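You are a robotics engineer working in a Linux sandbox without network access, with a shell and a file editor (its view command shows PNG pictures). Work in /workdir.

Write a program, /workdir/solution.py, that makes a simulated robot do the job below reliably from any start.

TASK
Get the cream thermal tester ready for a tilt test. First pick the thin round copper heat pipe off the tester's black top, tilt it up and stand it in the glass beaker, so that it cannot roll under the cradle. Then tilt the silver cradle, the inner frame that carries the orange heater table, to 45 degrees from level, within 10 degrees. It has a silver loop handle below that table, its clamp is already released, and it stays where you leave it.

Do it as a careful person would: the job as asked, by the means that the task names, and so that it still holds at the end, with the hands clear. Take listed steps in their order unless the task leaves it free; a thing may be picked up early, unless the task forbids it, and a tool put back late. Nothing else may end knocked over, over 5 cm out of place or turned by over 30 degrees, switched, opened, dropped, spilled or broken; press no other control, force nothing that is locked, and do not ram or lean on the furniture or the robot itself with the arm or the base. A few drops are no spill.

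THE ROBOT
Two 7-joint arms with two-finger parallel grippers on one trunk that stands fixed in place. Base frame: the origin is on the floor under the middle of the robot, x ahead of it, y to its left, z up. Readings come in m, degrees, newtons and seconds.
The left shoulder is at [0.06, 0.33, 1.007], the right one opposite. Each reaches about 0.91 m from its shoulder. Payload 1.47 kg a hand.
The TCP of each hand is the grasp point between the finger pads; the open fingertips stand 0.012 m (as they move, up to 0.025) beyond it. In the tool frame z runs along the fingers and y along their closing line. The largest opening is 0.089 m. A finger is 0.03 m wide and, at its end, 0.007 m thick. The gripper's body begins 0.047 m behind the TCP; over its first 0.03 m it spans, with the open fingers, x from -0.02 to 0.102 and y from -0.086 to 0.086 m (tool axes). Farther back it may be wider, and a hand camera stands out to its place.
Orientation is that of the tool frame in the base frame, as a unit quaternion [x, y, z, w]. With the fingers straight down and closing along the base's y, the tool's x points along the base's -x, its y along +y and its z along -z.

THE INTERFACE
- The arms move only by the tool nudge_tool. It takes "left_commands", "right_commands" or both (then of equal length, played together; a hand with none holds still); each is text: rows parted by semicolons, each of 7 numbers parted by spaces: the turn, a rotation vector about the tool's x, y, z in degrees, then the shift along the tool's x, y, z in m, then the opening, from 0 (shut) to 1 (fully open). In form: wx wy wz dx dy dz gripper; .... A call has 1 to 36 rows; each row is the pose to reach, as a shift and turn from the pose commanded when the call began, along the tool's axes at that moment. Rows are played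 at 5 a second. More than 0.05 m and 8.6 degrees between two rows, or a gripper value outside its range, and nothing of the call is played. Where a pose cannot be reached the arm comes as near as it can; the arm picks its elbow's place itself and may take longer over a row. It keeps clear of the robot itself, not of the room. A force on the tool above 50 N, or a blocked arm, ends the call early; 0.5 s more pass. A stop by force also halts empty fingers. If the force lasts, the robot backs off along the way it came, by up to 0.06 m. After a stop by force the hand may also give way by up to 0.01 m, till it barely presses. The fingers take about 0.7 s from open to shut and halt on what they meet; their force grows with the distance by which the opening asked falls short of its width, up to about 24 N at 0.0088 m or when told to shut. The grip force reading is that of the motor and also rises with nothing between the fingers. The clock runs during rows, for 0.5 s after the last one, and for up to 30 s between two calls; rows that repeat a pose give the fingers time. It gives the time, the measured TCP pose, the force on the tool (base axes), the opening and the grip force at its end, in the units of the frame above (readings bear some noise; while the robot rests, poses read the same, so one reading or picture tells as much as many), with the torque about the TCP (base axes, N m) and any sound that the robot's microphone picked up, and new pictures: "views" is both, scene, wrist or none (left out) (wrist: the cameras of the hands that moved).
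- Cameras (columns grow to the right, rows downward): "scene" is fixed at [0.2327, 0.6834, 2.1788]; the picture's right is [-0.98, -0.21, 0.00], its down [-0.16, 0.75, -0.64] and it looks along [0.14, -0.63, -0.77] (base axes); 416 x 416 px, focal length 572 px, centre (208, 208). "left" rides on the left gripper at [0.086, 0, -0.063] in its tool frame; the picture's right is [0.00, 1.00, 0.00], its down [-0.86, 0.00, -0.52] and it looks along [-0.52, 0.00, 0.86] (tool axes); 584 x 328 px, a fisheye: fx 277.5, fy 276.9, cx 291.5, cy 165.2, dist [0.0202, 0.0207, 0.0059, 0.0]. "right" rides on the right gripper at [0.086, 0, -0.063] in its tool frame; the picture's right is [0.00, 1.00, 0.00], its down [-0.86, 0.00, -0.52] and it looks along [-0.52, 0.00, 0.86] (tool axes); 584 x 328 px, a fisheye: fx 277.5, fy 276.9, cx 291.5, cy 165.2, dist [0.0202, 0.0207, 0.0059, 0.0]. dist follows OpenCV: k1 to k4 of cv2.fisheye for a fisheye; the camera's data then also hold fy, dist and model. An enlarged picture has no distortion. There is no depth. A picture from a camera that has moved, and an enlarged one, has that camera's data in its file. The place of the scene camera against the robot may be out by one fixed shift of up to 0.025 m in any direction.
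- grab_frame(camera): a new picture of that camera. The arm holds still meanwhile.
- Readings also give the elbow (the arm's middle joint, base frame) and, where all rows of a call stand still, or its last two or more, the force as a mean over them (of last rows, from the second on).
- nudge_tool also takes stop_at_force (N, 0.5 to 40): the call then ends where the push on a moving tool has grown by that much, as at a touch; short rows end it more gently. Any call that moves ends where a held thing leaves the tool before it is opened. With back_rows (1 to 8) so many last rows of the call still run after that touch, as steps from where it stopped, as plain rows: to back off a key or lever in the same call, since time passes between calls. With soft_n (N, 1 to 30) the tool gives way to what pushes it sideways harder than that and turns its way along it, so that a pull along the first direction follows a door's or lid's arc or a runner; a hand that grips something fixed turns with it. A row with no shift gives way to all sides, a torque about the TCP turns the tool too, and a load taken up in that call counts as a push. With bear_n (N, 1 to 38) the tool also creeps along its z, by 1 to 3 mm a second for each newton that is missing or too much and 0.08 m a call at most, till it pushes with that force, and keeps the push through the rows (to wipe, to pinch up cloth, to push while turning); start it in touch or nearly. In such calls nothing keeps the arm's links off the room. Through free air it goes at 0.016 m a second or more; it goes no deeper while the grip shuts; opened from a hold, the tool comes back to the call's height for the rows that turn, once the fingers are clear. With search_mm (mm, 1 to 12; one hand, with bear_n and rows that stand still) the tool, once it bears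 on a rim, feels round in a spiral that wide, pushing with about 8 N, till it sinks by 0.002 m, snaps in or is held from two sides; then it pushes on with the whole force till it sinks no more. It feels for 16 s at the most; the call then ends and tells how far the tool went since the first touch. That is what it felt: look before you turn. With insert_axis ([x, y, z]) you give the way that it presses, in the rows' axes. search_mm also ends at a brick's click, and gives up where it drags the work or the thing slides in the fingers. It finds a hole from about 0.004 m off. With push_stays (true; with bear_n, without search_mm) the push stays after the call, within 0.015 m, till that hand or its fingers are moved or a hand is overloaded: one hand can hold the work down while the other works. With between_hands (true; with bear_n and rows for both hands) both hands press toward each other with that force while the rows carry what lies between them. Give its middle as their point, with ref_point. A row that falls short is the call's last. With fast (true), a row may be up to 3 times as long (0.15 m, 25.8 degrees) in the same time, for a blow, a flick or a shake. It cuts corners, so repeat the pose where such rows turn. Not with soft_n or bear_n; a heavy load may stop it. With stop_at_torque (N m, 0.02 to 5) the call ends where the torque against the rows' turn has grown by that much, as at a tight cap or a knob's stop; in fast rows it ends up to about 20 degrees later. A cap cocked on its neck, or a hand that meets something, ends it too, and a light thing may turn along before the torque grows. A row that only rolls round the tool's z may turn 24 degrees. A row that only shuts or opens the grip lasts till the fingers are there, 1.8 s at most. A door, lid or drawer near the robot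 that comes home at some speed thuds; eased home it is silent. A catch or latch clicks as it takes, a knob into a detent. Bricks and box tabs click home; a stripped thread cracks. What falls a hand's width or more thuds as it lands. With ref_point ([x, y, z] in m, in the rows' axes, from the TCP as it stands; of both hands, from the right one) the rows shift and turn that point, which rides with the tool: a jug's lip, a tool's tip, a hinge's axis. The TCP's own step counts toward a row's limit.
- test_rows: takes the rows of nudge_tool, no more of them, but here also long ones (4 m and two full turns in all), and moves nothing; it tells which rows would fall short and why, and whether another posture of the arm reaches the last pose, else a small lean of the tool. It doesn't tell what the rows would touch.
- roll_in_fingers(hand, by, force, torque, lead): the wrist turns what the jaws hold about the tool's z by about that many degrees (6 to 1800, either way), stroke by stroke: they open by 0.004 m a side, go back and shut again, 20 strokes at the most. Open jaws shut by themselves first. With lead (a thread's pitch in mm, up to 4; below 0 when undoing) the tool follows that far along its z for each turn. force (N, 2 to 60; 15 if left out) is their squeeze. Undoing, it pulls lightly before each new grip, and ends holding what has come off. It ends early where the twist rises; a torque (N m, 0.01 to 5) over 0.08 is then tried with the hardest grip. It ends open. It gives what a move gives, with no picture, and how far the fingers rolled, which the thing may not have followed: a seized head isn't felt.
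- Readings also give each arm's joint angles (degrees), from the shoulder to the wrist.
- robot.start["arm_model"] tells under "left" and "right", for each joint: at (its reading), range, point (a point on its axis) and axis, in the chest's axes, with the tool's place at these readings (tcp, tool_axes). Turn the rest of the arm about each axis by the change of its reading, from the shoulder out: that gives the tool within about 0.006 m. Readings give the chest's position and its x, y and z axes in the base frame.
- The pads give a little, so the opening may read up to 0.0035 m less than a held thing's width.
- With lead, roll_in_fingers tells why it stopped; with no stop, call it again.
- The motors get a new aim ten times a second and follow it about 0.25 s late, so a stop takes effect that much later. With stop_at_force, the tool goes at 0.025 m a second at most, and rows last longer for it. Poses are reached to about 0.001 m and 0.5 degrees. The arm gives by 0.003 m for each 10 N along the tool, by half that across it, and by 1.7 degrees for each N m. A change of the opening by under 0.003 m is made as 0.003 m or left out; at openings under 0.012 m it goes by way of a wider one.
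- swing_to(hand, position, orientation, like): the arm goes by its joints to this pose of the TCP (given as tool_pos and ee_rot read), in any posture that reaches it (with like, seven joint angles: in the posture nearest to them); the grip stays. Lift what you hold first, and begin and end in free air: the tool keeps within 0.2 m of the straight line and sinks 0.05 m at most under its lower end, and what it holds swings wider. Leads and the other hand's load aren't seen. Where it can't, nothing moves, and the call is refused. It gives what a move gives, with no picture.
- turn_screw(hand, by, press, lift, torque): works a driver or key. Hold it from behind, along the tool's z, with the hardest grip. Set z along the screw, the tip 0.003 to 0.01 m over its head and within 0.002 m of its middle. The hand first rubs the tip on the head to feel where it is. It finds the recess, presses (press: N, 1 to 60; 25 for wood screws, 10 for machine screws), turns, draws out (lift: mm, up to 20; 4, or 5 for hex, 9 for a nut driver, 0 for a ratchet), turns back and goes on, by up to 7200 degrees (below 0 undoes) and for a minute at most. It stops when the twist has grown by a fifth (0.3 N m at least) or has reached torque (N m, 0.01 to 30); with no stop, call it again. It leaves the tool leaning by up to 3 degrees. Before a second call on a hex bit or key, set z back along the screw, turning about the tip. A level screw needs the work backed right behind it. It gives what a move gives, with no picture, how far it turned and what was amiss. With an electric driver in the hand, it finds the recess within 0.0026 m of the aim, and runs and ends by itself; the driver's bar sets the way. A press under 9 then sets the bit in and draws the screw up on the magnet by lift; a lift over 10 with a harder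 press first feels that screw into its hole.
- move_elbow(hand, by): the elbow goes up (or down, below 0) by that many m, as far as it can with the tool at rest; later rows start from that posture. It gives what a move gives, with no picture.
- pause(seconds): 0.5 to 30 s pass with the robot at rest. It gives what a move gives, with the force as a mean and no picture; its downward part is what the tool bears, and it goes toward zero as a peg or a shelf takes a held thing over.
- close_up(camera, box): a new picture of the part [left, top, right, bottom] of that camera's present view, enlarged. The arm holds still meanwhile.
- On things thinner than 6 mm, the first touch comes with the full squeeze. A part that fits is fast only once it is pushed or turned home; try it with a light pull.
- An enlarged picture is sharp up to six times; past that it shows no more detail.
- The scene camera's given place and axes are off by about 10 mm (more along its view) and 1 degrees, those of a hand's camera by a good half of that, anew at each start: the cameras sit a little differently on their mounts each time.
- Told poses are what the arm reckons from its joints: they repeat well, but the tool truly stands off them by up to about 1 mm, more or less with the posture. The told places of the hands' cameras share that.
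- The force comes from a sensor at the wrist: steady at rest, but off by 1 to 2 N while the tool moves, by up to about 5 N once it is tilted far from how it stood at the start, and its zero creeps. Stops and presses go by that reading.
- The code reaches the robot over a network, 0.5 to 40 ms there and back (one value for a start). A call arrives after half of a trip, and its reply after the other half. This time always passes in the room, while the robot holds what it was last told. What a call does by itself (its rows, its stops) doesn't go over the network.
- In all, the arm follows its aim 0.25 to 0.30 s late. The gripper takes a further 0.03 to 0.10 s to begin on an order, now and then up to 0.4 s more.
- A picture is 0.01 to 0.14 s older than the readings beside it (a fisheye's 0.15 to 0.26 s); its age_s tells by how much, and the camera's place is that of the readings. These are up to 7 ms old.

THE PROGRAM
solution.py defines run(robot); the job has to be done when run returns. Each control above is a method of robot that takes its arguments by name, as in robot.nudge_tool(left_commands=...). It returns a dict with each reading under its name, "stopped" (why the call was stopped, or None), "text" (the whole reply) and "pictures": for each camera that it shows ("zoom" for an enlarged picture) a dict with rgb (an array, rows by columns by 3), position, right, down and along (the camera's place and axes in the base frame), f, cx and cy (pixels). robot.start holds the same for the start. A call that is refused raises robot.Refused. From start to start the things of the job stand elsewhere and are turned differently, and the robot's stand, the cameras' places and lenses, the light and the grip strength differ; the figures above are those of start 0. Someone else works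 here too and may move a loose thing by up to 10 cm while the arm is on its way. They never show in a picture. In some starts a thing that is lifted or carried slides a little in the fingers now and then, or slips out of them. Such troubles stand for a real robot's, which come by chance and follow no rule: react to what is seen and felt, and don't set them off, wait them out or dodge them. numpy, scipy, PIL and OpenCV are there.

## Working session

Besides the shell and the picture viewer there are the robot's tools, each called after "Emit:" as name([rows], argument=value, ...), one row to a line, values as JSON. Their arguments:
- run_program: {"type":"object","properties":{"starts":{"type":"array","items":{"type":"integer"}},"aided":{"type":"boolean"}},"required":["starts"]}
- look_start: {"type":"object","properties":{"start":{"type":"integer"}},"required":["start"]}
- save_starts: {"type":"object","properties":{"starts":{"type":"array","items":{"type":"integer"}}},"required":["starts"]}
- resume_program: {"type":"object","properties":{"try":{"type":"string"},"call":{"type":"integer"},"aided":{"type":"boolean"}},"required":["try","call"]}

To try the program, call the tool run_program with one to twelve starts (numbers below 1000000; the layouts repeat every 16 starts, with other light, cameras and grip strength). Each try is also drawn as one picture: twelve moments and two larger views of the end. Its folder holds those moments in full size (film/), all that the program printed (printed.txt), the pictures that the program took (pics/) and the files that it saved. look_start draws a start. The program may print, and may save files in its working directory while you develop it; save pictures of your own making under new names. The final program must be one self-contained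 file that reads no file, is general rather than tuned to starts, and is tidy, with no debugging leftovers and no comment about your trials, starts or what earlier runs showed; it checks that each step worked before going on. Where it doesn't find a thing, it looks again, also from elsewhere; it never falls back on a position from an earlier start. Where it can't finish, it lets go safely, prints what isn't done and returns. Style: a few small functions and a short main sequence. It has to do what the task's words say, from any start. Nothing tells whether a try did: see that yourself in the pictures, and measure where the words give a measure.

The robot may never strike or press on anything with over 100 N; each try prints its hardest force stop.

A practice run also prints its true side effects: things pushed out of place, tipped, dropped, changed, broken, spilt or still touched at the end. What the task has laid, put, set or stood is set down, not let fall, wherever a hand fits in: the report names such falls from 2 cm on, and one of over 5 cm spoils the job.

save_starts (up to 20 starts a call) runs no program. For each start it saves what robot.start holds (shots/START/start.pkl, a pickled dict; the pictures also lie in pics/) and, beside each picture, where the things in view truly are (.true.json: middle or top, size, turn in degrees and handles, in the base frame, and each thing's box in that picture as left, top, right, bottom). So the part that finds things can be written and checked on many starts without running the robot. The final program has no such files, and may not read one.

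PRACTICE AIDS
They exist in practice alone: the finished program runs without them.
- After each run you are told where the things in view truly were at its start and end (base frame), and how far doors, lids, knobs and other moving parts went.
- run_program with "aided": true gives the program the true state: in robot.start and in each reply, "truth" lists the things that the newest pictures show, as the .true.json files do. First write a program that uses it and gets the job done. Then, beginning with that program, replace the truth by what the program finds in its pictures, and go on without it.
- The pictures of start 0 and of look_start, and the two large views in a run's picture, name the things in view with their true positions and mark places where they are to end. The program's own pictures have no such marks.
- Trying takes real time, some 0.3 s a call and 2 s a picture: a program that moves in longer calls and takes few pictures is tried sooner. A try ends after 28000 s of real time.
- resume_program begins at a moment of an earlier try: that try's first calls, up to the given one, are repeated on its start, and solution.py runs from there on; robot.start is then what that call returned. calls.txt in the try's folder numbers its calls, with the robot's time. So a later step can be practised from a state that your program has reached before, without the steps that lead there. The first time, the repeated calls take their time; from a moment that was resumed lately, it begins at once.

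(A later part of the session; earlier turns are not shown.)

View /workdir/v/scenes.png

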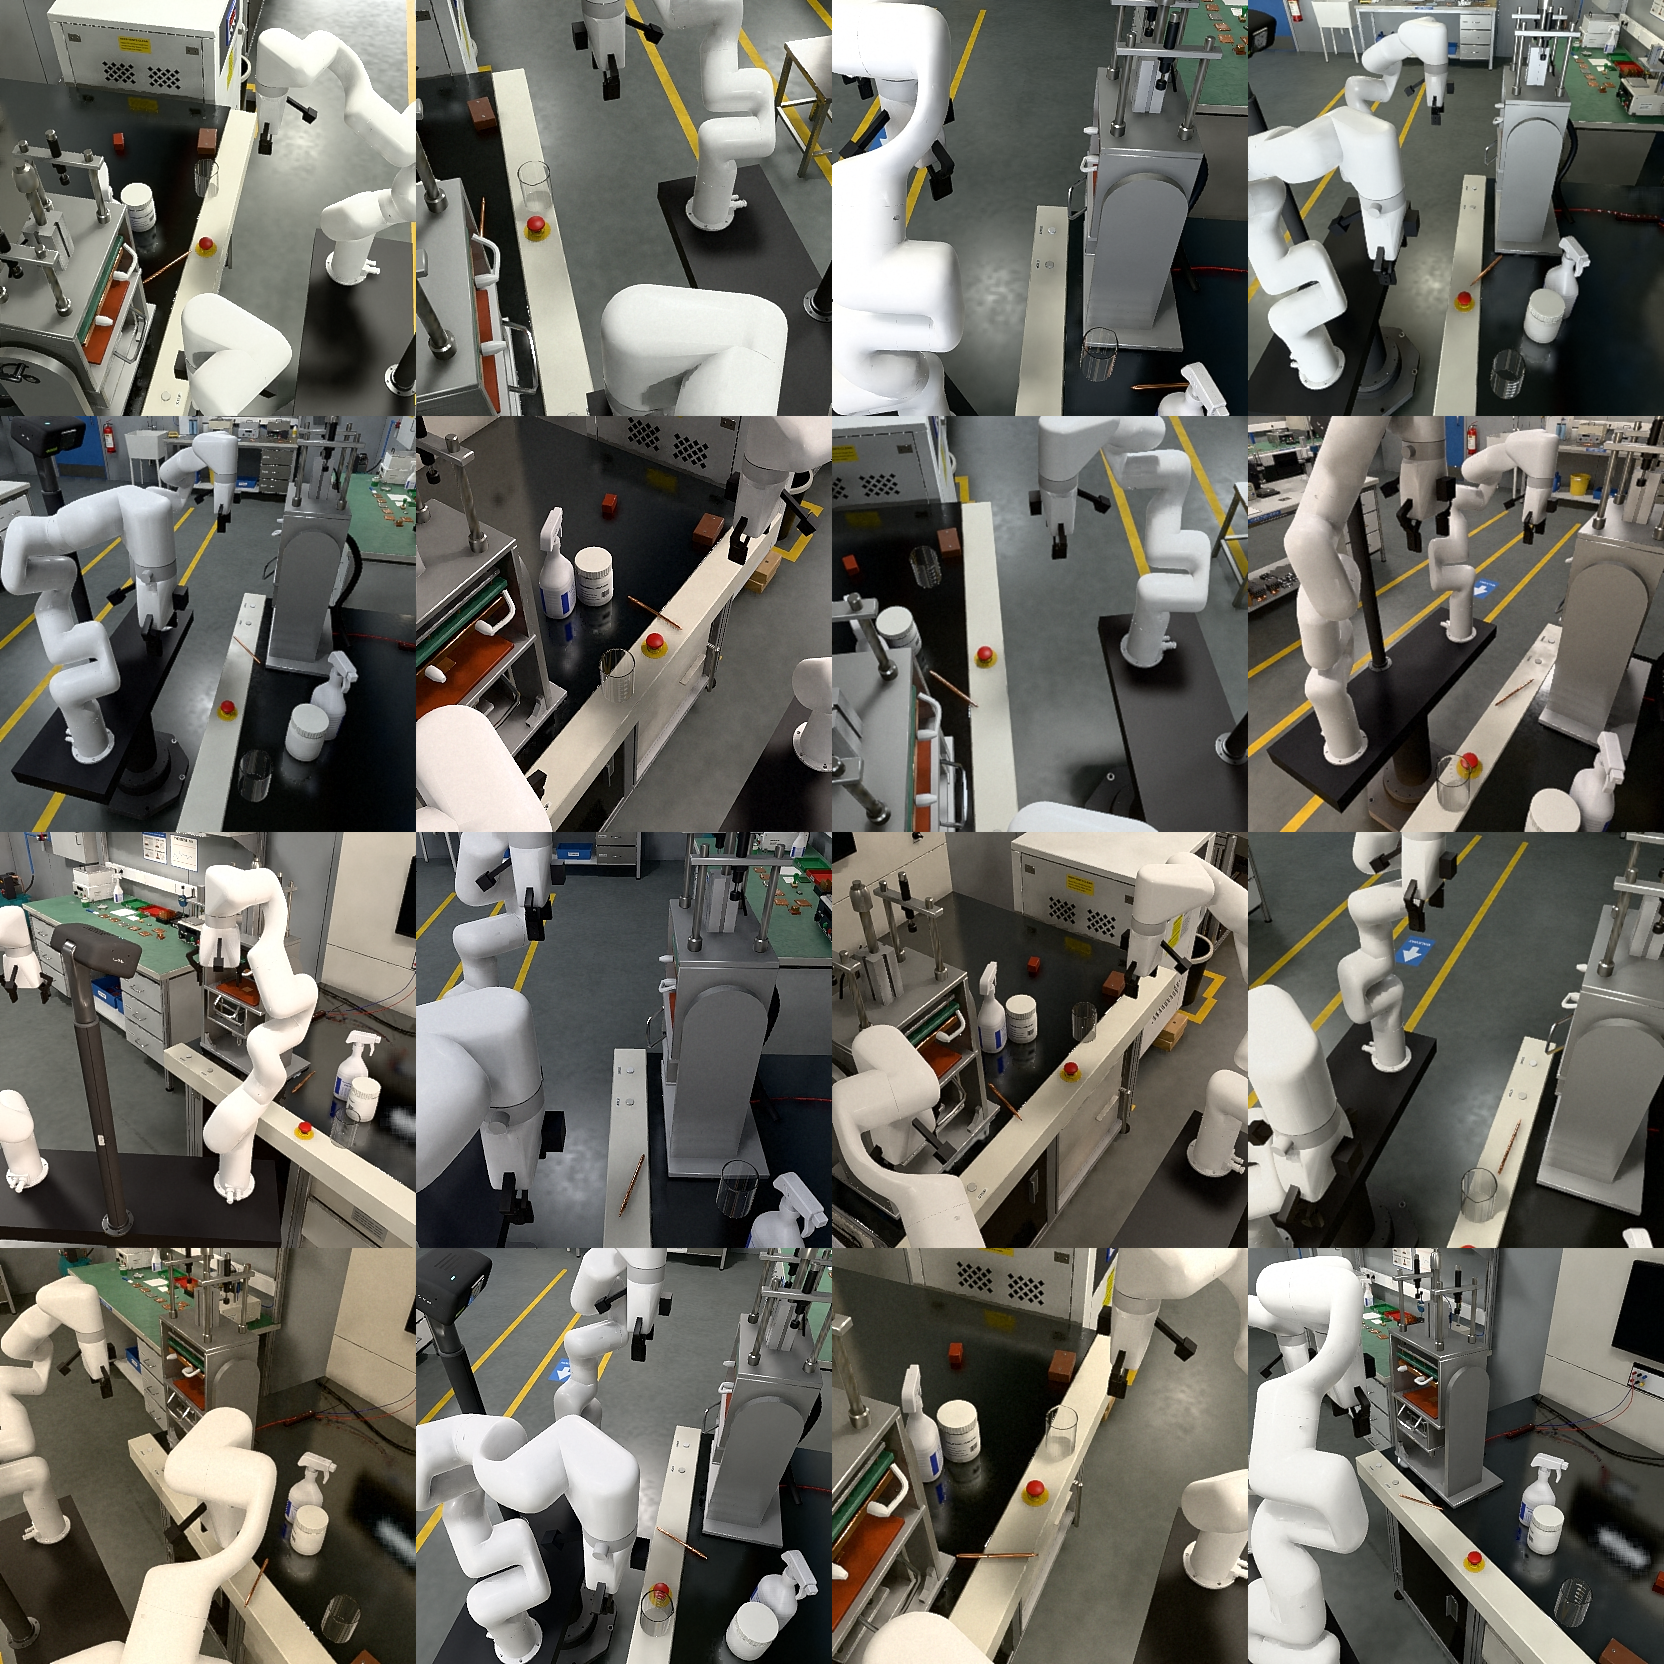

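```bash
cd /workdir; tail -n +150 truth.txt | cut -c1-200
```

```text
    tester tilting cradle {'centre': [0.617, 0.171, 1.227], 'handles': [[0.499, 0.165, 1.14]], 'axis': [0.0, 1.0, 0.0], 'pivot': [0.622, 0.16, 1.28], 'now': -0.0}
    thermal tester emergency stop {'centre': [0.46, -0.245, 0.934], 'handles': [[0.46, -0.245, 0.939]], 'axis': [0.0, 0.0, -1.0], 'now': 0.0}
    thermal tester start button {'centre': [0.46, 0.3, 0.913], 'handles': [[0.46, 0.3, 0.918]], 'axis': [0.0, 0.0, -1.0], 'now': -0.0}
    tester cold plate ram {'centre': [0.618, 0.161, 1.346], 'axis': [0.0, 0.0, -1.0], 'now': 0.0}
    thermal tester stop button {'centre': [0.46, 0.18, 0.913], 'handles': [[0.46, 0.18, 0.918]], 'axis': [0.0, 0.0, -1.0], 'now': -0.0}
    lid {'centre': [0.665, -0.305, 1.016], 'size': [0.084, 0.083, 0.02], 'yaw': -145.0, 'tilt': 0}
    alcohol spray bottle trigger {'centre': [0.727, -0.267, 1.115], 'handles': [[0.729, -0.273, 1.11]], 'axis': [0.94, 0.34, 0.0], 'pivot': [0.725, -0.263, 1.138], 'now': -0.0}
    grease tub {'centre': [0.665, -0.305, 0.966], 'size': [0.086, 0.086, 0.113], 'yaw': -145.0, 'tilt': 0}
== 15 [0.3273, 0.3298, 1.2299] [0.2771, -0.1611, 1.3777] [0.0, -0.0001, 1.007] [ 0.0298 -0.7837  1.7658] [ 0.4891  0.644  -0.5882] 383.5
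     [-55.0, -38.6, 26.8, 99.4, 18.0, 114.7, 154.3] [35.4, 6.5, 3.6, 25.2, -0.8, 148.3, -141.6]
    round heat pipe {'centre': [0.524, -0.004, 0.916], 'size': [0.16, 0.008, 0.008], 'yaw': -61.0, 'tilt': 0}
    glass beaker {'centre': [0.6, -0.549, 0.957], 'size': [0.075, 0.071, 0.095], 'yaw': 101.0, 'tilt': 0}
    tester tilting cradle {'centre': [0.667, 0.121, 1.227], 'handles': [[0.549, 0.115, 1.14]], 'axis': [0.0, 1.0, 0.0], 'pivot': [0.672, 0.11, 1.28], 'now': -0.0}
    thermal tester start button {'centre': [0.51, 0.25, 0.913], 'handles': [[0.51, 0.25, 0.918]], 'axis': [0.0, 0.0, -1.0], 'now': -0.0}
    thermal tester stop button {'centre': [0.51, 0.13, 0.913], 'handles': [[0.51, 0.13, 0.918]], 'axis': [0.0, 0.0, -1.0], 'now': -0.0}
    tester cold plate ram {'centre': [0.668, 0.111, 1.346], 'axis': [0.0, 0.0, -1.0], 'now': 0.0}
```

View /workdir/v/rights.png

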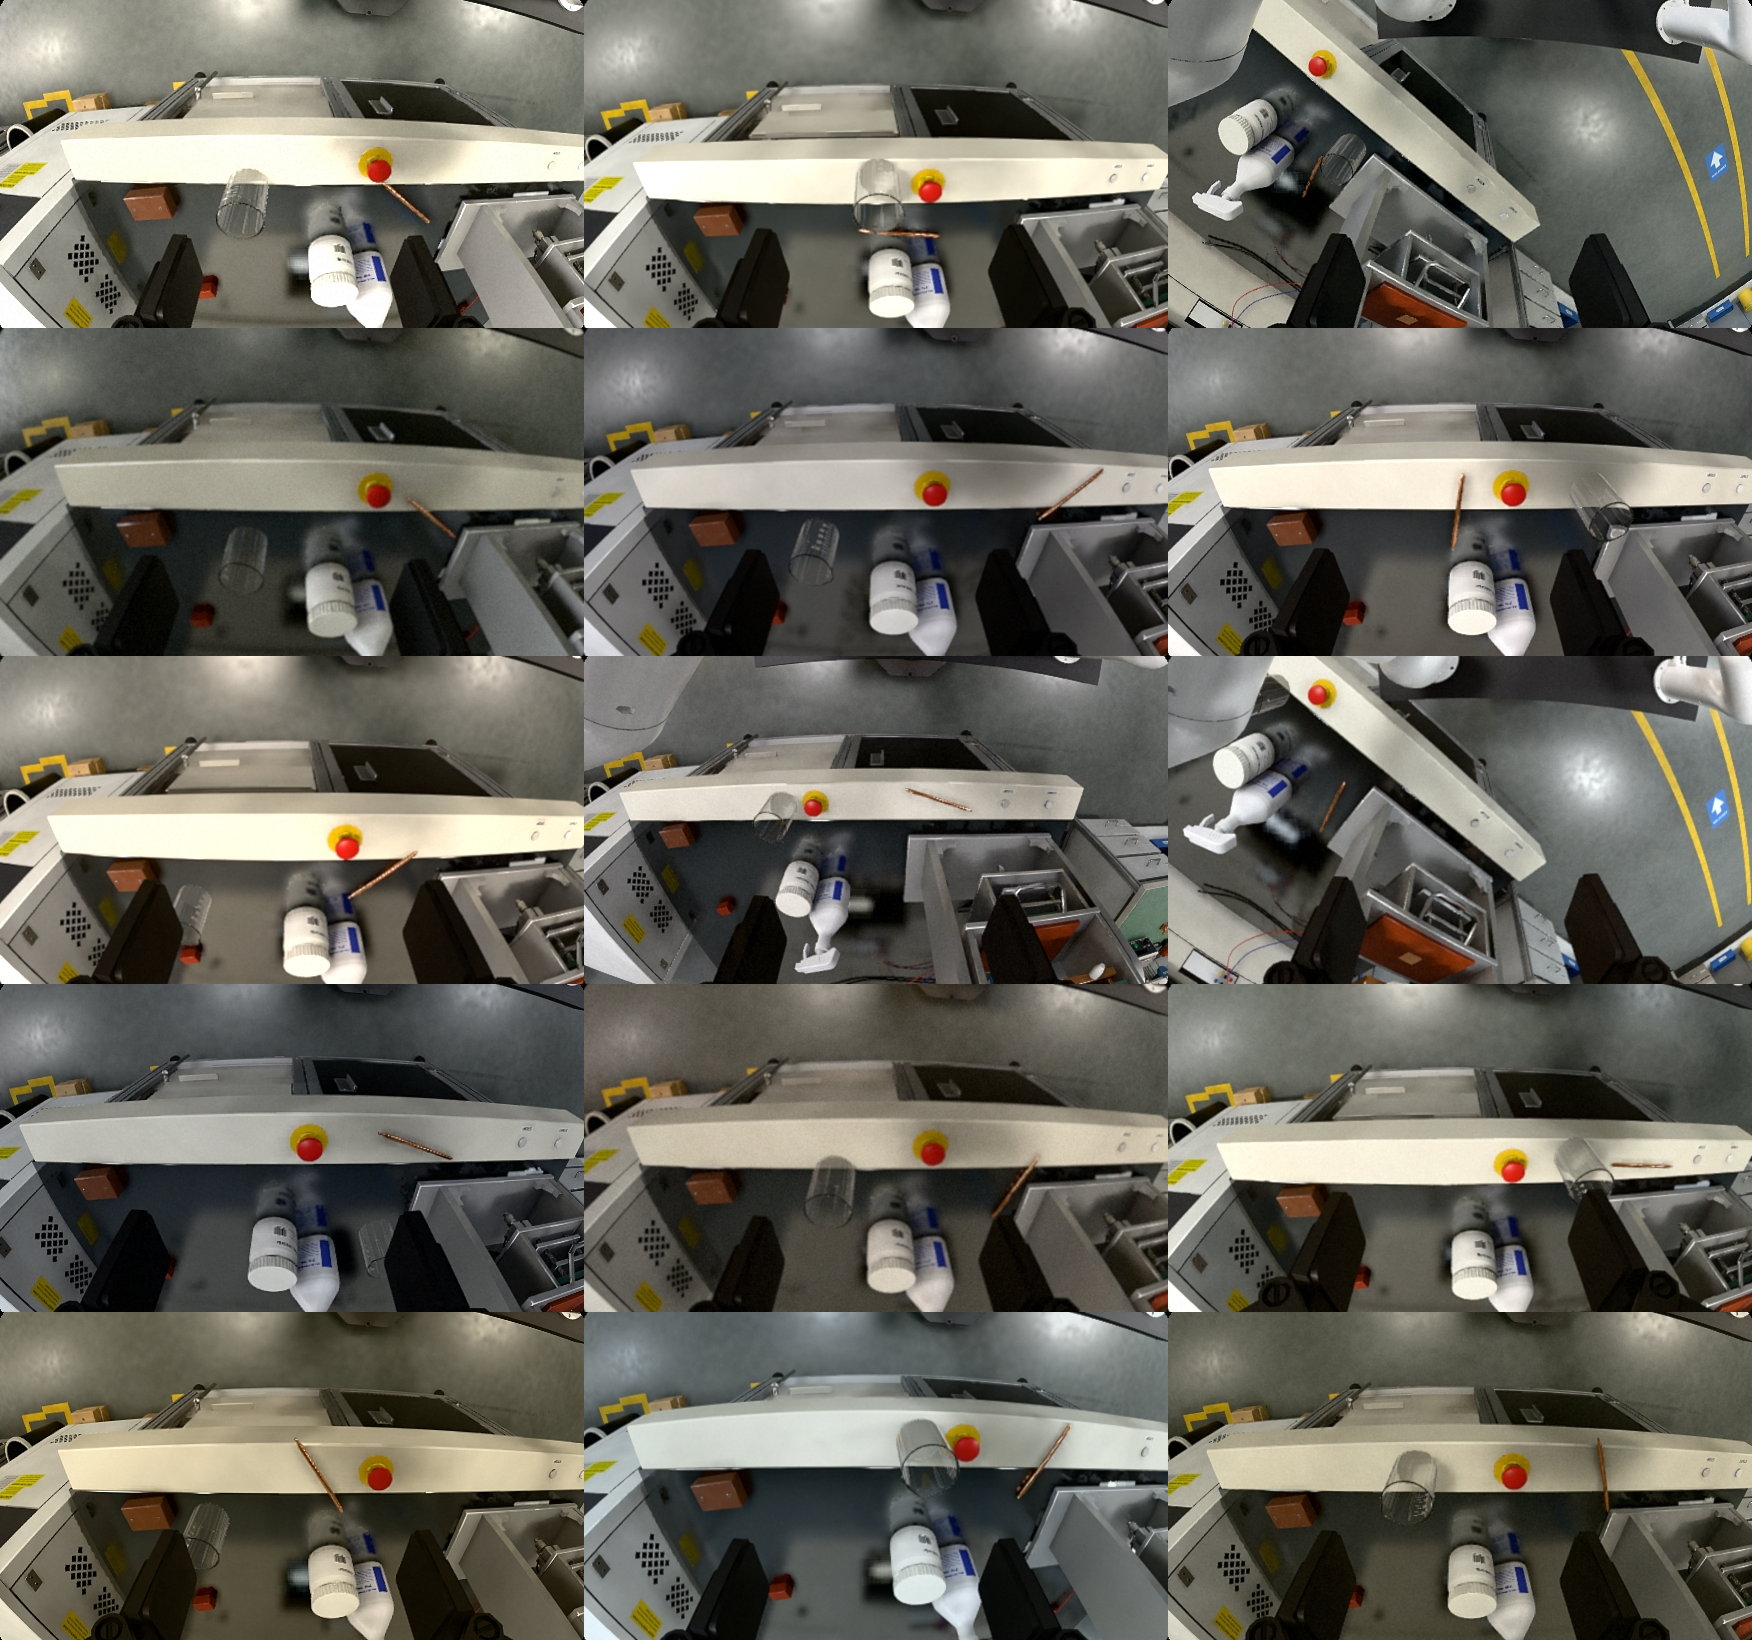

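View /workdir/v/lefts.png

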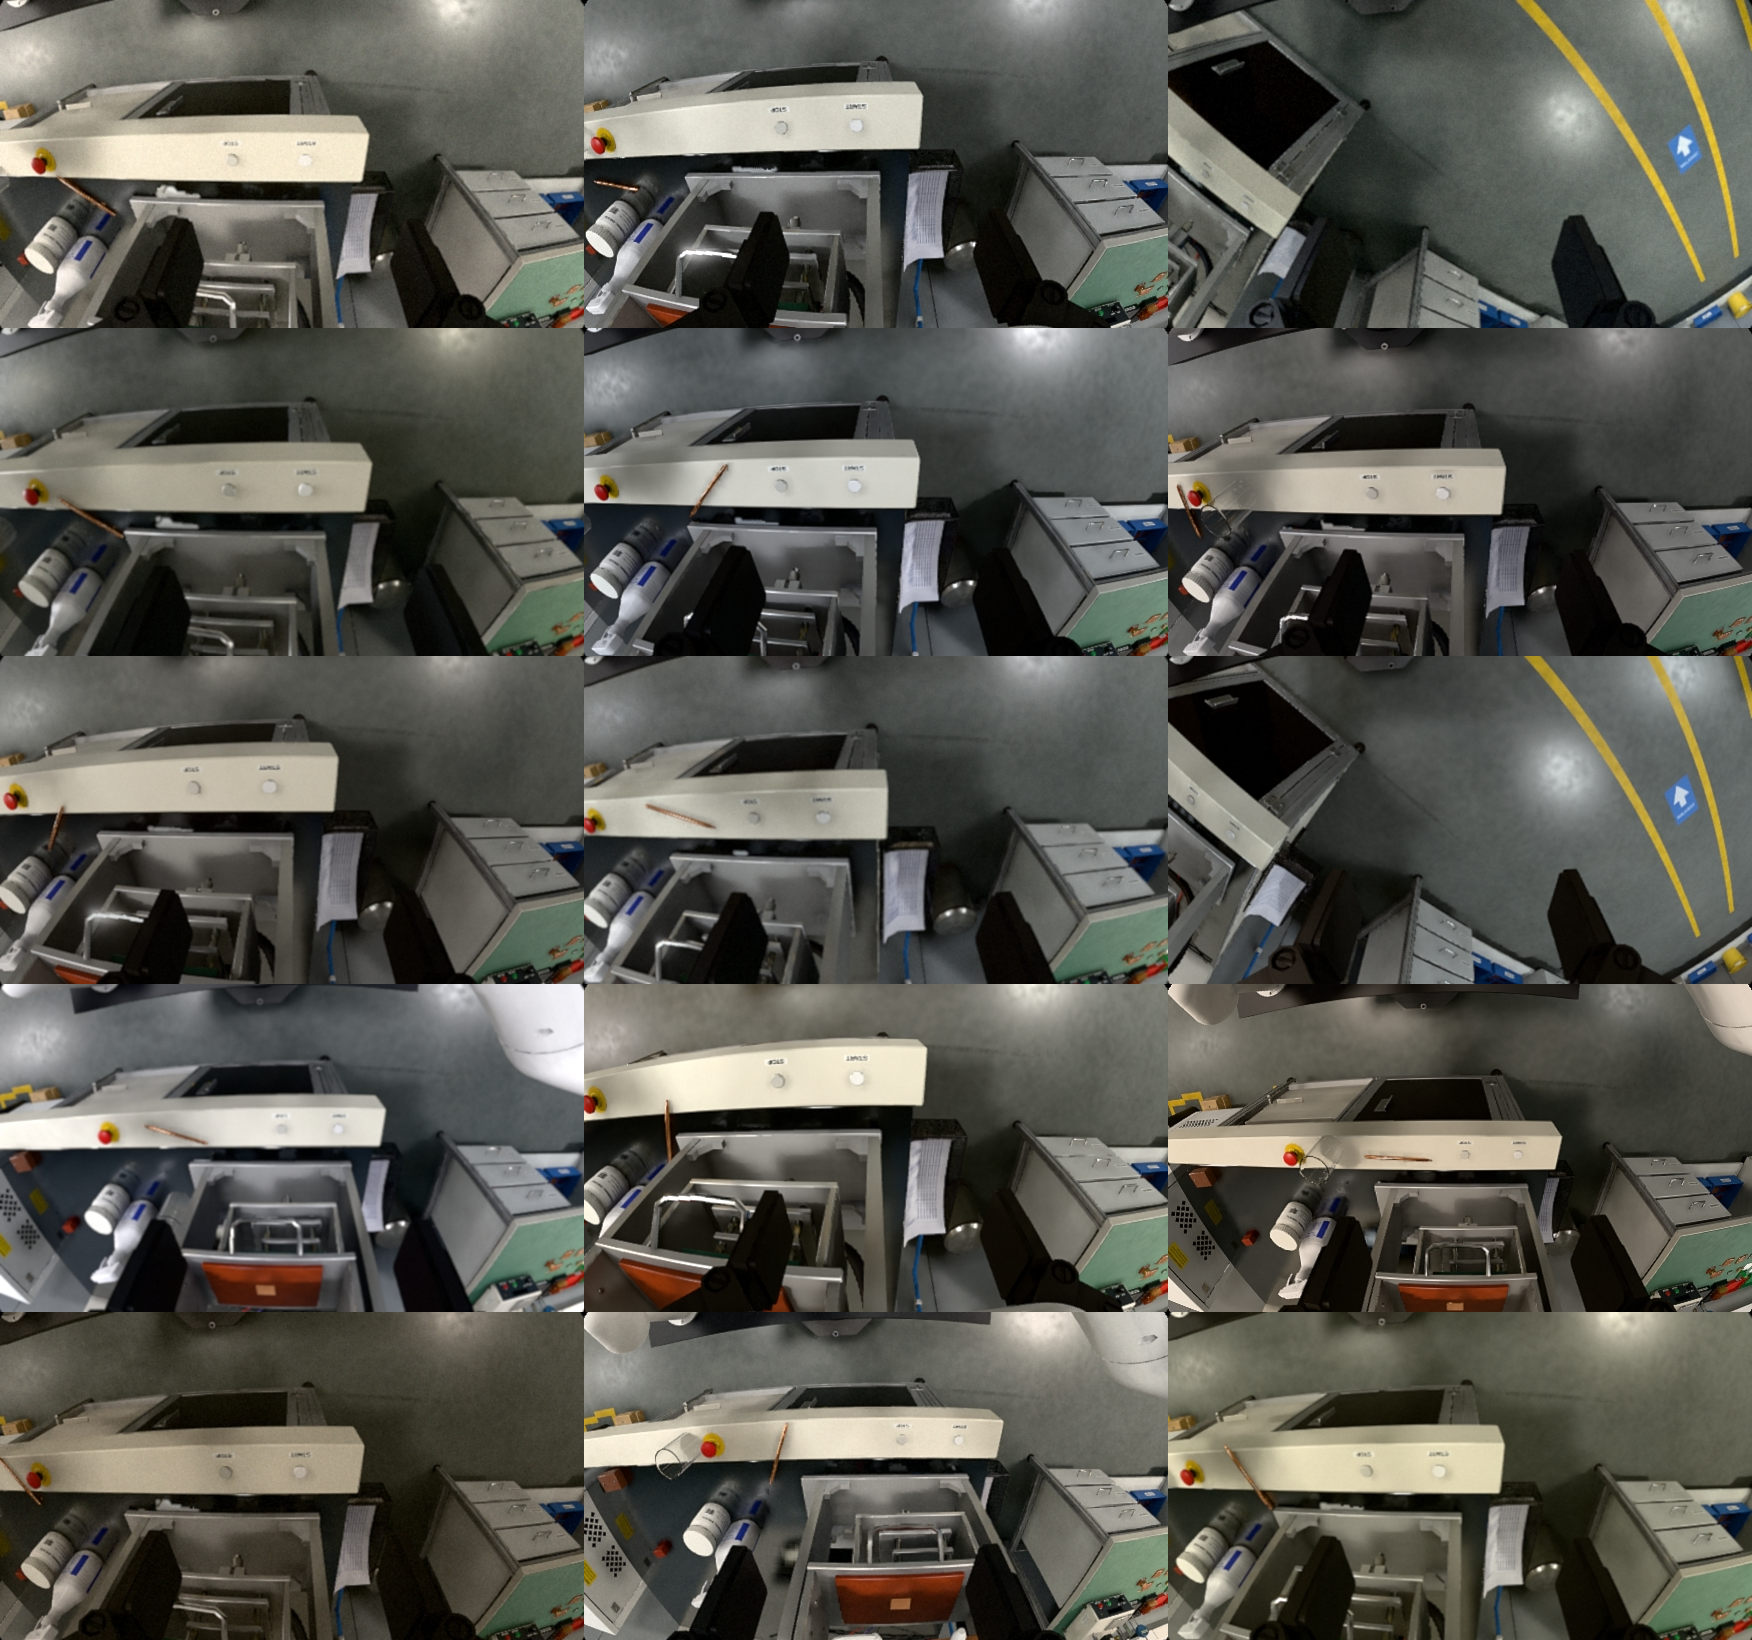

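```bash
mkdir -p /workdir/dev && cd /workdir/dev && cat > base.py <<'EOF'
import numpy as np, cv2, pickle, os, time
from scipy.spatial.transform import Rotation as Rot

def unit(v):
    v = np.asarray(v, float)
    return v / np.linalg.norm(v, axis=-1, keepdims=True)

def pose(R, p):
    T = np.eye(4); T[:3, :3] = R; T[:3, 3] = p
    return T

class Arm:
    def __init__(s, start, hand):
        m = start['arm_model'][hand]
        C = np.array(start['chest axes']).T; o = np.array(start['chest position'])
        s.hand = hand
        s.at = np.radians(m['at']); s.lo, s.hi = np.radians(m['range']).T
        s.point = np.array(m['point']) @ C.T + o
        s.axis = unit(m['axis']) @ C.T
        s.tool = pose(Rot.from_matrix(C @ np.array(m['tool_axes']).T).as_matrix(), C @ m['tcp'] + o)
    def links(s, q):
        q = np.atleast_2d(q); T = np.tile(np.eye(4), (len(q), 1, 1)); out = []
        for i in range(7):
            S = np.tile(np.eye(4), (len(q), 1, 1))
            S[:, :3, :3] = Rot.from_rotvec(np.outer(q[:, i] - s.at[i], s.axis[i])).as_matrix()
            S[:, :3, 3] = s.point[i] - S[:, :3, :3] @ s.point[i]
            T = T @ S; out.append(T)
        return np.stack(out, 1)
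    def fk(s, q):
        return s.links(q)[:, 6] @ s.tool
    def ik(s, goal, q, n=60):
        q = np.array(np.atleast_2d(q), float)
        for _ in range(n):
            L = s.links(q); T = L[:, 6] @ s.tool
            e = np.concatenate([goal[..., :3, 3] - T[:, :3, 3], 0.3 * Rot.from_matrix(goal[..., :3, :3] @ T[:, :3, :3].transpose(0, 2, 1)).as_rotvec()], 1)
            a = np.einsum('nkij,kj->nki', L[:, :, :3, :3], s.axis)
            p = np.einsum('nkij,kj->nki', L[:, :, :3, :3], s.point) + L[:, :, :3, 3]
            J = np.concatenate([np.cross(a, T[:, None, :3, 3] - p), 0.3 * a], 2)
            d = (J @ np.linalg.solve(J.transpose(0, 2, 1) @ J + 1e-4 * np.eye(6), e[..., None]))[..., 0]
            d *= np.minimum(1, 0.4 / (np.abs(d).max(1, keepdims=True) + 1e-9))
            q = np.clip(q + d, s.lo, s.hi)
        return q, np.linalg.norm(e, axis=1)

CAM = pose(Rot.from_matrix(np.array([[0, 1, 0], [-0.856, 0, -0.517], [-0.517, 0, 0.856]]).T).as_matrix(), [0.086, 0, -0.063])

def look_at(eye, target, down=(0, 0, -1)):
    z = unit(np.subtract(target, eye)); x = unit(np.cross(down, z))
    return pose(np.c_[x, np.cross(z, x), z], eye) @ np.linalg.inv(CAM)

def tool_of(r, hand):
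    return pose(Rot.from_quat(r[hand + '_ee_rot']).as_matrix(), r[hand + '_tool_pos'])

def project(pic, P):
    d = np.asarray(P, float) - pic['position']
    x, y, z = d @ pic['right'], d @ pic['down'], d @ pic['along']
    if pic.get('model') == 'fisheye':
        r = np.hypot(x, y) + 1e-9; t = np.arctan2(r, z); k = pic['dist']
        s = t * (1 + k[0] * t**2 + k[1] * t**4 + k[2] * t**6 + k[3] * t**8) / r
    else:
        s = 1 / np.maximum(z, 1e-6)
    return np.stack([pic['cx'] + pic['f'] * x * s, pic['cy'] + pic.get('fy', pic['f']) * y * s], -1)

def ray(pic, uv):
    uv = np.asarray(uv, float)
    x = (uv[..., 0] - pic['cx']) / pic['f']; y = (uv[..., 1] - pic['cy']) / pic.get('fy', pic['f'])
    z = np.ones_like(x)
    if pic.get('model') == 'fisheye':
        r = np.hypot(x, y) + 1e-9; t = r.copy(); k = pic['dist']
        for _ in range(10):
            t = r / (1 + k[0] * t**2 + k[1] * t**4 + k[2] * t**6 + k[3] * t**8)
        x, y, z = x / r * np.sin(t), y / r * np.sin(t), np.cos(t)
    return unit(x[..., None] * pic['right'] + y[..., None] * pic['down'] + z[..., None] * pic['along'])
EOF
cat > ex1.py <<'EOF'
def run(robot):
    print(os.getcwd(), os.listdir('.'), os.path.exists('/workdir/dev/base.py'))
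    log = []
    def go(hand, T):
        try:
            r = robot.swing_to(hand=hand, position=[float(v) for v in T[:3, 3]], orientation=[float(v) for v in Rot.from_matrix(T[:3, :3]).as_quat()])
            print(r['text']); return r
        except robot.Refused as e:
            print('refused', e)
    def snap(cam, box=None):
        r = robot.grab_frame(camera=cam) if box is None else robot.close_up(camera=cam, box=box)
        log.append(r); print(list(r.keys()), {k: v['rgb'].shape for k, v in r['pictures'].items()})
    go('left', pose(Rot.from_quat([0, 1, 0, 0]).as_matrix(), [0.25, 0.5, 1.25]))
    for eye, tg in [((0.22, 0.0, 1.35), (0.55, 0.21, 1.18)), ((0.25, 0.15, 1.22), (0.52, 0.21, 1.14)), ((0.42, -0.12, 1.25), (0.5, 0.21, 1.14)), ((0.30, -0.3, 1.45), (0.62, 0.0, 1.25))]:
        go('right', look_at(eye, tg))
        snap('right'); snap('right', [192, 64, 392, 264])
    pickle.dump(log, open('log.pkl', 'wb'))
EOF
cat base.py ex1.py > ../solution.py
```

```text
(no output)
```

Emit:
run_program(starts=[0], aided=true)

```text
start 0: the program ran to its end; ended at 22 s after 13 calls; force stops 0; side effects: none; picture: runs/003_start0/film.png
truly, at the start (base frame, m): round heat pipe middle [0.547, -0.115, 0.915], turned -129.0 degrees; glass beaker middle [0.502, -0.405, 0.959], turned -62.0 degrees; tester tilting cradle middle [0.617, 0.221, 1.227], turned to -0.0 degrees (shut 0.0, open 90.0); tester tilt clamp middle [0.633, 0.402, 1.335], turned to 90.0 degrees (shut 0.0, open 90.0); tester cold plate ram middle [0.618, 0.211, 1.346], slid to 0.0 (shut 0.0, open 0.093); thermal tester start button middle [0.46, 0.35, 0.913], slid to -0.0 (shut 0.0, open 0.004); thermal tester emergency stop middle [0.46, -0.195, 0.934],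 slid to 0.0 (shut 0.0, open 0.008); thermal tester stop button middle [0.46, 0.23, 0.913], slid to -0.0 (shut 0.0, open 0.004); lid middle [0.665, -0.255, 1.016], turned -145.0 degrees; alcohol spray bottle trigger middle [0.727, -0.217, 1.115], turned to -0.0 degrees (shut 0.0, open 20.0); grease tub middle [0.665, -0.255, 0.966], turned -145.0 degrees
truly, at the end (base frame, m): round heat pipe middle [0.547, -0.115, 0.915], turned -129.0 degrees; glass beaker middle [0.502, -0.405, 0.959], turned -62.0 degrees; tester tilting cradle middle [0.617, 0.221, 1.227], turned to -0.0 degrees (shut 0.0, open 90.0); tester tilt clamp middle [0.633, 0.402, 1.335], turned to 90.0 degrees (shut 0.0, open 90.0); thermal tester start button middle [0.46, 0.35, 0.913], slid to -0.0 (shut 0.0, open 0.004)
truly, parts that move: tester tilting cradle turns from 0 (shut) to 90 (open) degrees: -0 at the start, -0 to -0 on the way, -0 at the end; tester tilt clamp turns from 0 (shut) to 90 (open) degrees: 90 at the start, 90 to 90 on the way, 90 at the end; tester cold plate ram slides from 0 (shut) to 93 (open) mm: 0 at the start, 0 to 0 on the way, 0 at the end; thermal tester start button slides from 0 (shut) to 4 (open) mm: -0 at the start, -0 to -0 on the way, -0 at the end; thermal tester emergency stop slides from 0 (shut) to 8 (open) mm: 0 at the start, 0 to 0 on the way, 0 at the end; thermal tester stop button slides from 0 (shut) to 4 (open) mm: -0 at the start, -0 to -0 on the way, -0 at the end; alcohol spray bottle trigger turns from 0 (shut) to 20 (open) degrees: -0 at the start, -0 to -0 on the way, -0 at the end
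orce: 0.1
left_joint angles: [-75.4, -33.1, 16.9, 96.0, 10.0, 115.3, 123.3]
left_elbow: [0.045, 0.2121, 1.28]
right_tool_pos: [0.3307, 0.1682, 1.1531]
right_ee_rot: [0.605, 0.065, 0.789, -0.085]
right_ft_force: [0.4, -0.5, -1.0]
right_torque: [0.01, -0.17, 0.11]
right_opening: 0.0888
right_gripper_force: 0.1
right_joint angles: [122.6, 6.3, -39.5, 124.1, -110.6, 83.1, 133.4]
right_elbow: [0.0491, -0.251, 1.2942]
chest position: [0.0001, 0.0, 1.007]
chest axes: [[1.0, 0.0, 0.0], [0.0, 1.0, 0.0001], [0.0, -0.0001, 1.0]]
['stopped', 'text', 'taken', 'truth', 'pictures'] {'right': (328, 584, 3)}
['stopped', 'text', '2.68 times; it has an f, cx and cy of its own', 'truth', 'pictures'] {'zoom': (584, 584, 3)}
clock: 17.2
left_tool_pos: [0.25, 0.5, 1.25]
left_ee_rot: [-0.001, 1.0, 0.002, 0.001]
left_ft_force: [0.4, 0.2, 0.0]
left_torque: [-0.04, 0.06, 0.0]
left_opening: 0.0888
left_gripper_force: 0.0
left_joint angles: [-75.4, -33.1, 16.9, 96.0, 10.1, 115.3, 123.4]
left_elbow: [0.045, 0.2121, 1.28]
right_tool_pos: [0.4394, -0.0408, 1.1804]
right_ee_rot: [0.488, 0.384, 0.615, -0.485]
right_ft_force: [-0.1, 0.0, -1.3]
right_torque: [0.18, -0.04, 0.0]
right_opening: 0.0888
right_gripper_force: 0.0
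right_joint angles: [50.9, -25.6, -33.1, 144.0, 110.6, 63.7, -135.1]
right_elbow: [0.0281, -0.4151, 1.2901]
chest position: [0.0001, 0.0, 1.007]
chest axes: [[1.0, 0.0, 0.0], [0.0, 1.0, 0.0], [0.0, 0.0, 1.0]]
['stopped', 'text', 'taken', 'truth', 'pictures'] {'right': (328, 584, 3)}
['stopped', 'text', '2.68 times; it has an f, cx and cy of its own', 'truth', 'pictures'] {'zoom': (584, 584, 3)}
clock: 22.3
left_tool_pos: [0.25, 0.5, 1.25]
left_ee_rot: [-0.001, 1.0, 0.002, 0.001]
left_ft_force: [0.3, 0.1, -0.1]
left_torque: [-0.02, 0.05, 0.0]
left_opening: 0.0888
left_gripper_force: 0.0
left_joint angles: [-75.4, -33.1, 16.9, 96.0, 10.1, 115.3, 123.4]
left_elbow: [0.045, 0.2121, 1.28]
right_tool_pos: [0.3531, -0.2508, 1.3715]
right_ee_rot: [0.619, 0.243, 0.695, -0.274]
right_ft_force: [0.1, -0.4, -1.1]
right_torque: [0.08, -0.12, 0.07]
right_opening: 0.0888
right_gripper_force: 0.0
right_joint angles: [-11.7, -38.0, -16.7, 128.1, -92.5, -68.0, 86.0]
right_elbow: [-0.0811, -0.3159, 1.2691]
chest position: [0.0001, 0.0, 1.007]
chest axes: [[1.0, 0.0, 0.0], [0.0, 1.0, 0.0], [0.0, 0.0, 1.0]]
['stopped', 'text', 'taken', 'truth', 'pictures'] {'right': (328, 584, 3)}
['stopped', 'text', '2.68 times; it has an f, cx and cy of its own', 'truth', 'pictures'] {'zoom': (584, 584, 3)}
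```

```bash
cd /workdir/runs/003_start0; ls . pics; head -3 printed.txt; grep -n refused printed.txt; cat calls.txt | cut -c1-200; cd /workdir/dev; cat > mont.py <<'EOF'
import sys, cv2, numpy as np
def mont(ims, cols, out, w=None):
    if w: ims=[cv2.resize(i,(w,int(i.shape[0]*w/i.shape[1])),interpolation=cv2.INTER_AREA) for i in ims]
    H=max(i.shape[0] for i in ims); W=max(i.shape[1] for i in ims)
    rows=-(-len(ims)//cols); M=np.zeros((rows*H,cols*W,3),np.uint8)
    for k,i in enumerate(ims):
        if i.ndim==2: i=np.dstack([i]*3)
        M[k//cols*H:k//cols*H+i.shape[0],k%cols*W:k%cols*W+i.shape[1]]=i
    cv2.imwrite(out,M)
if __name__=='__main__':
    mont([cv2.imread(f) for f in sys.argv[3:]],int(sys.argv[1]),'/workdir/v/m.png',int(sys.argv[2]) or None)
EOF
python3 mont.py 2 0 ../runs/003_start0/pics/*right.png; cp ../v/m.png ../v/m1.png; python3 mont.py 2 0 ../runs/003_start0/pics/*zoom*.png
```

```text
.:
calls.txt
film
film.png
log.pkl
pics
printed.txt
solution.py

pics:
000_left.json
000_left.png
000_right.json
000_right.png
000_scene.json
000_scene.png
004_right.json
004_right.png
005_zoom.json
005_zoom.png
008_right.json
008_right.png
009_zoom.json
009_zoom.png
012_right.json
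012_right.png
013_zoom.json
013_zoom.png
016_right.json
016_right.png
017_zoom.json
017_zoom.png
/workdir/runs/003_start0 ['.link', 'solution.py', 'printed.txt', 'pics'] True
clock: 6.0
left_tool_pos: [0.2501, 0.4996, 1.2499]
1 6.0 s swing_to
2 9.3 s swing_to
3 9.3 s grab_frame
4 9.3 s close_up
5 11.1 s swing_to
6 11.1 s grab_frame
7 11.1 s close_up
8 17.2 s swing_to
9 17.3 s grab_frame
10 17.3 s close_up
11 22.3 s swing_to
12 22.4 s grab_frame
13 22.4 s close_up
```

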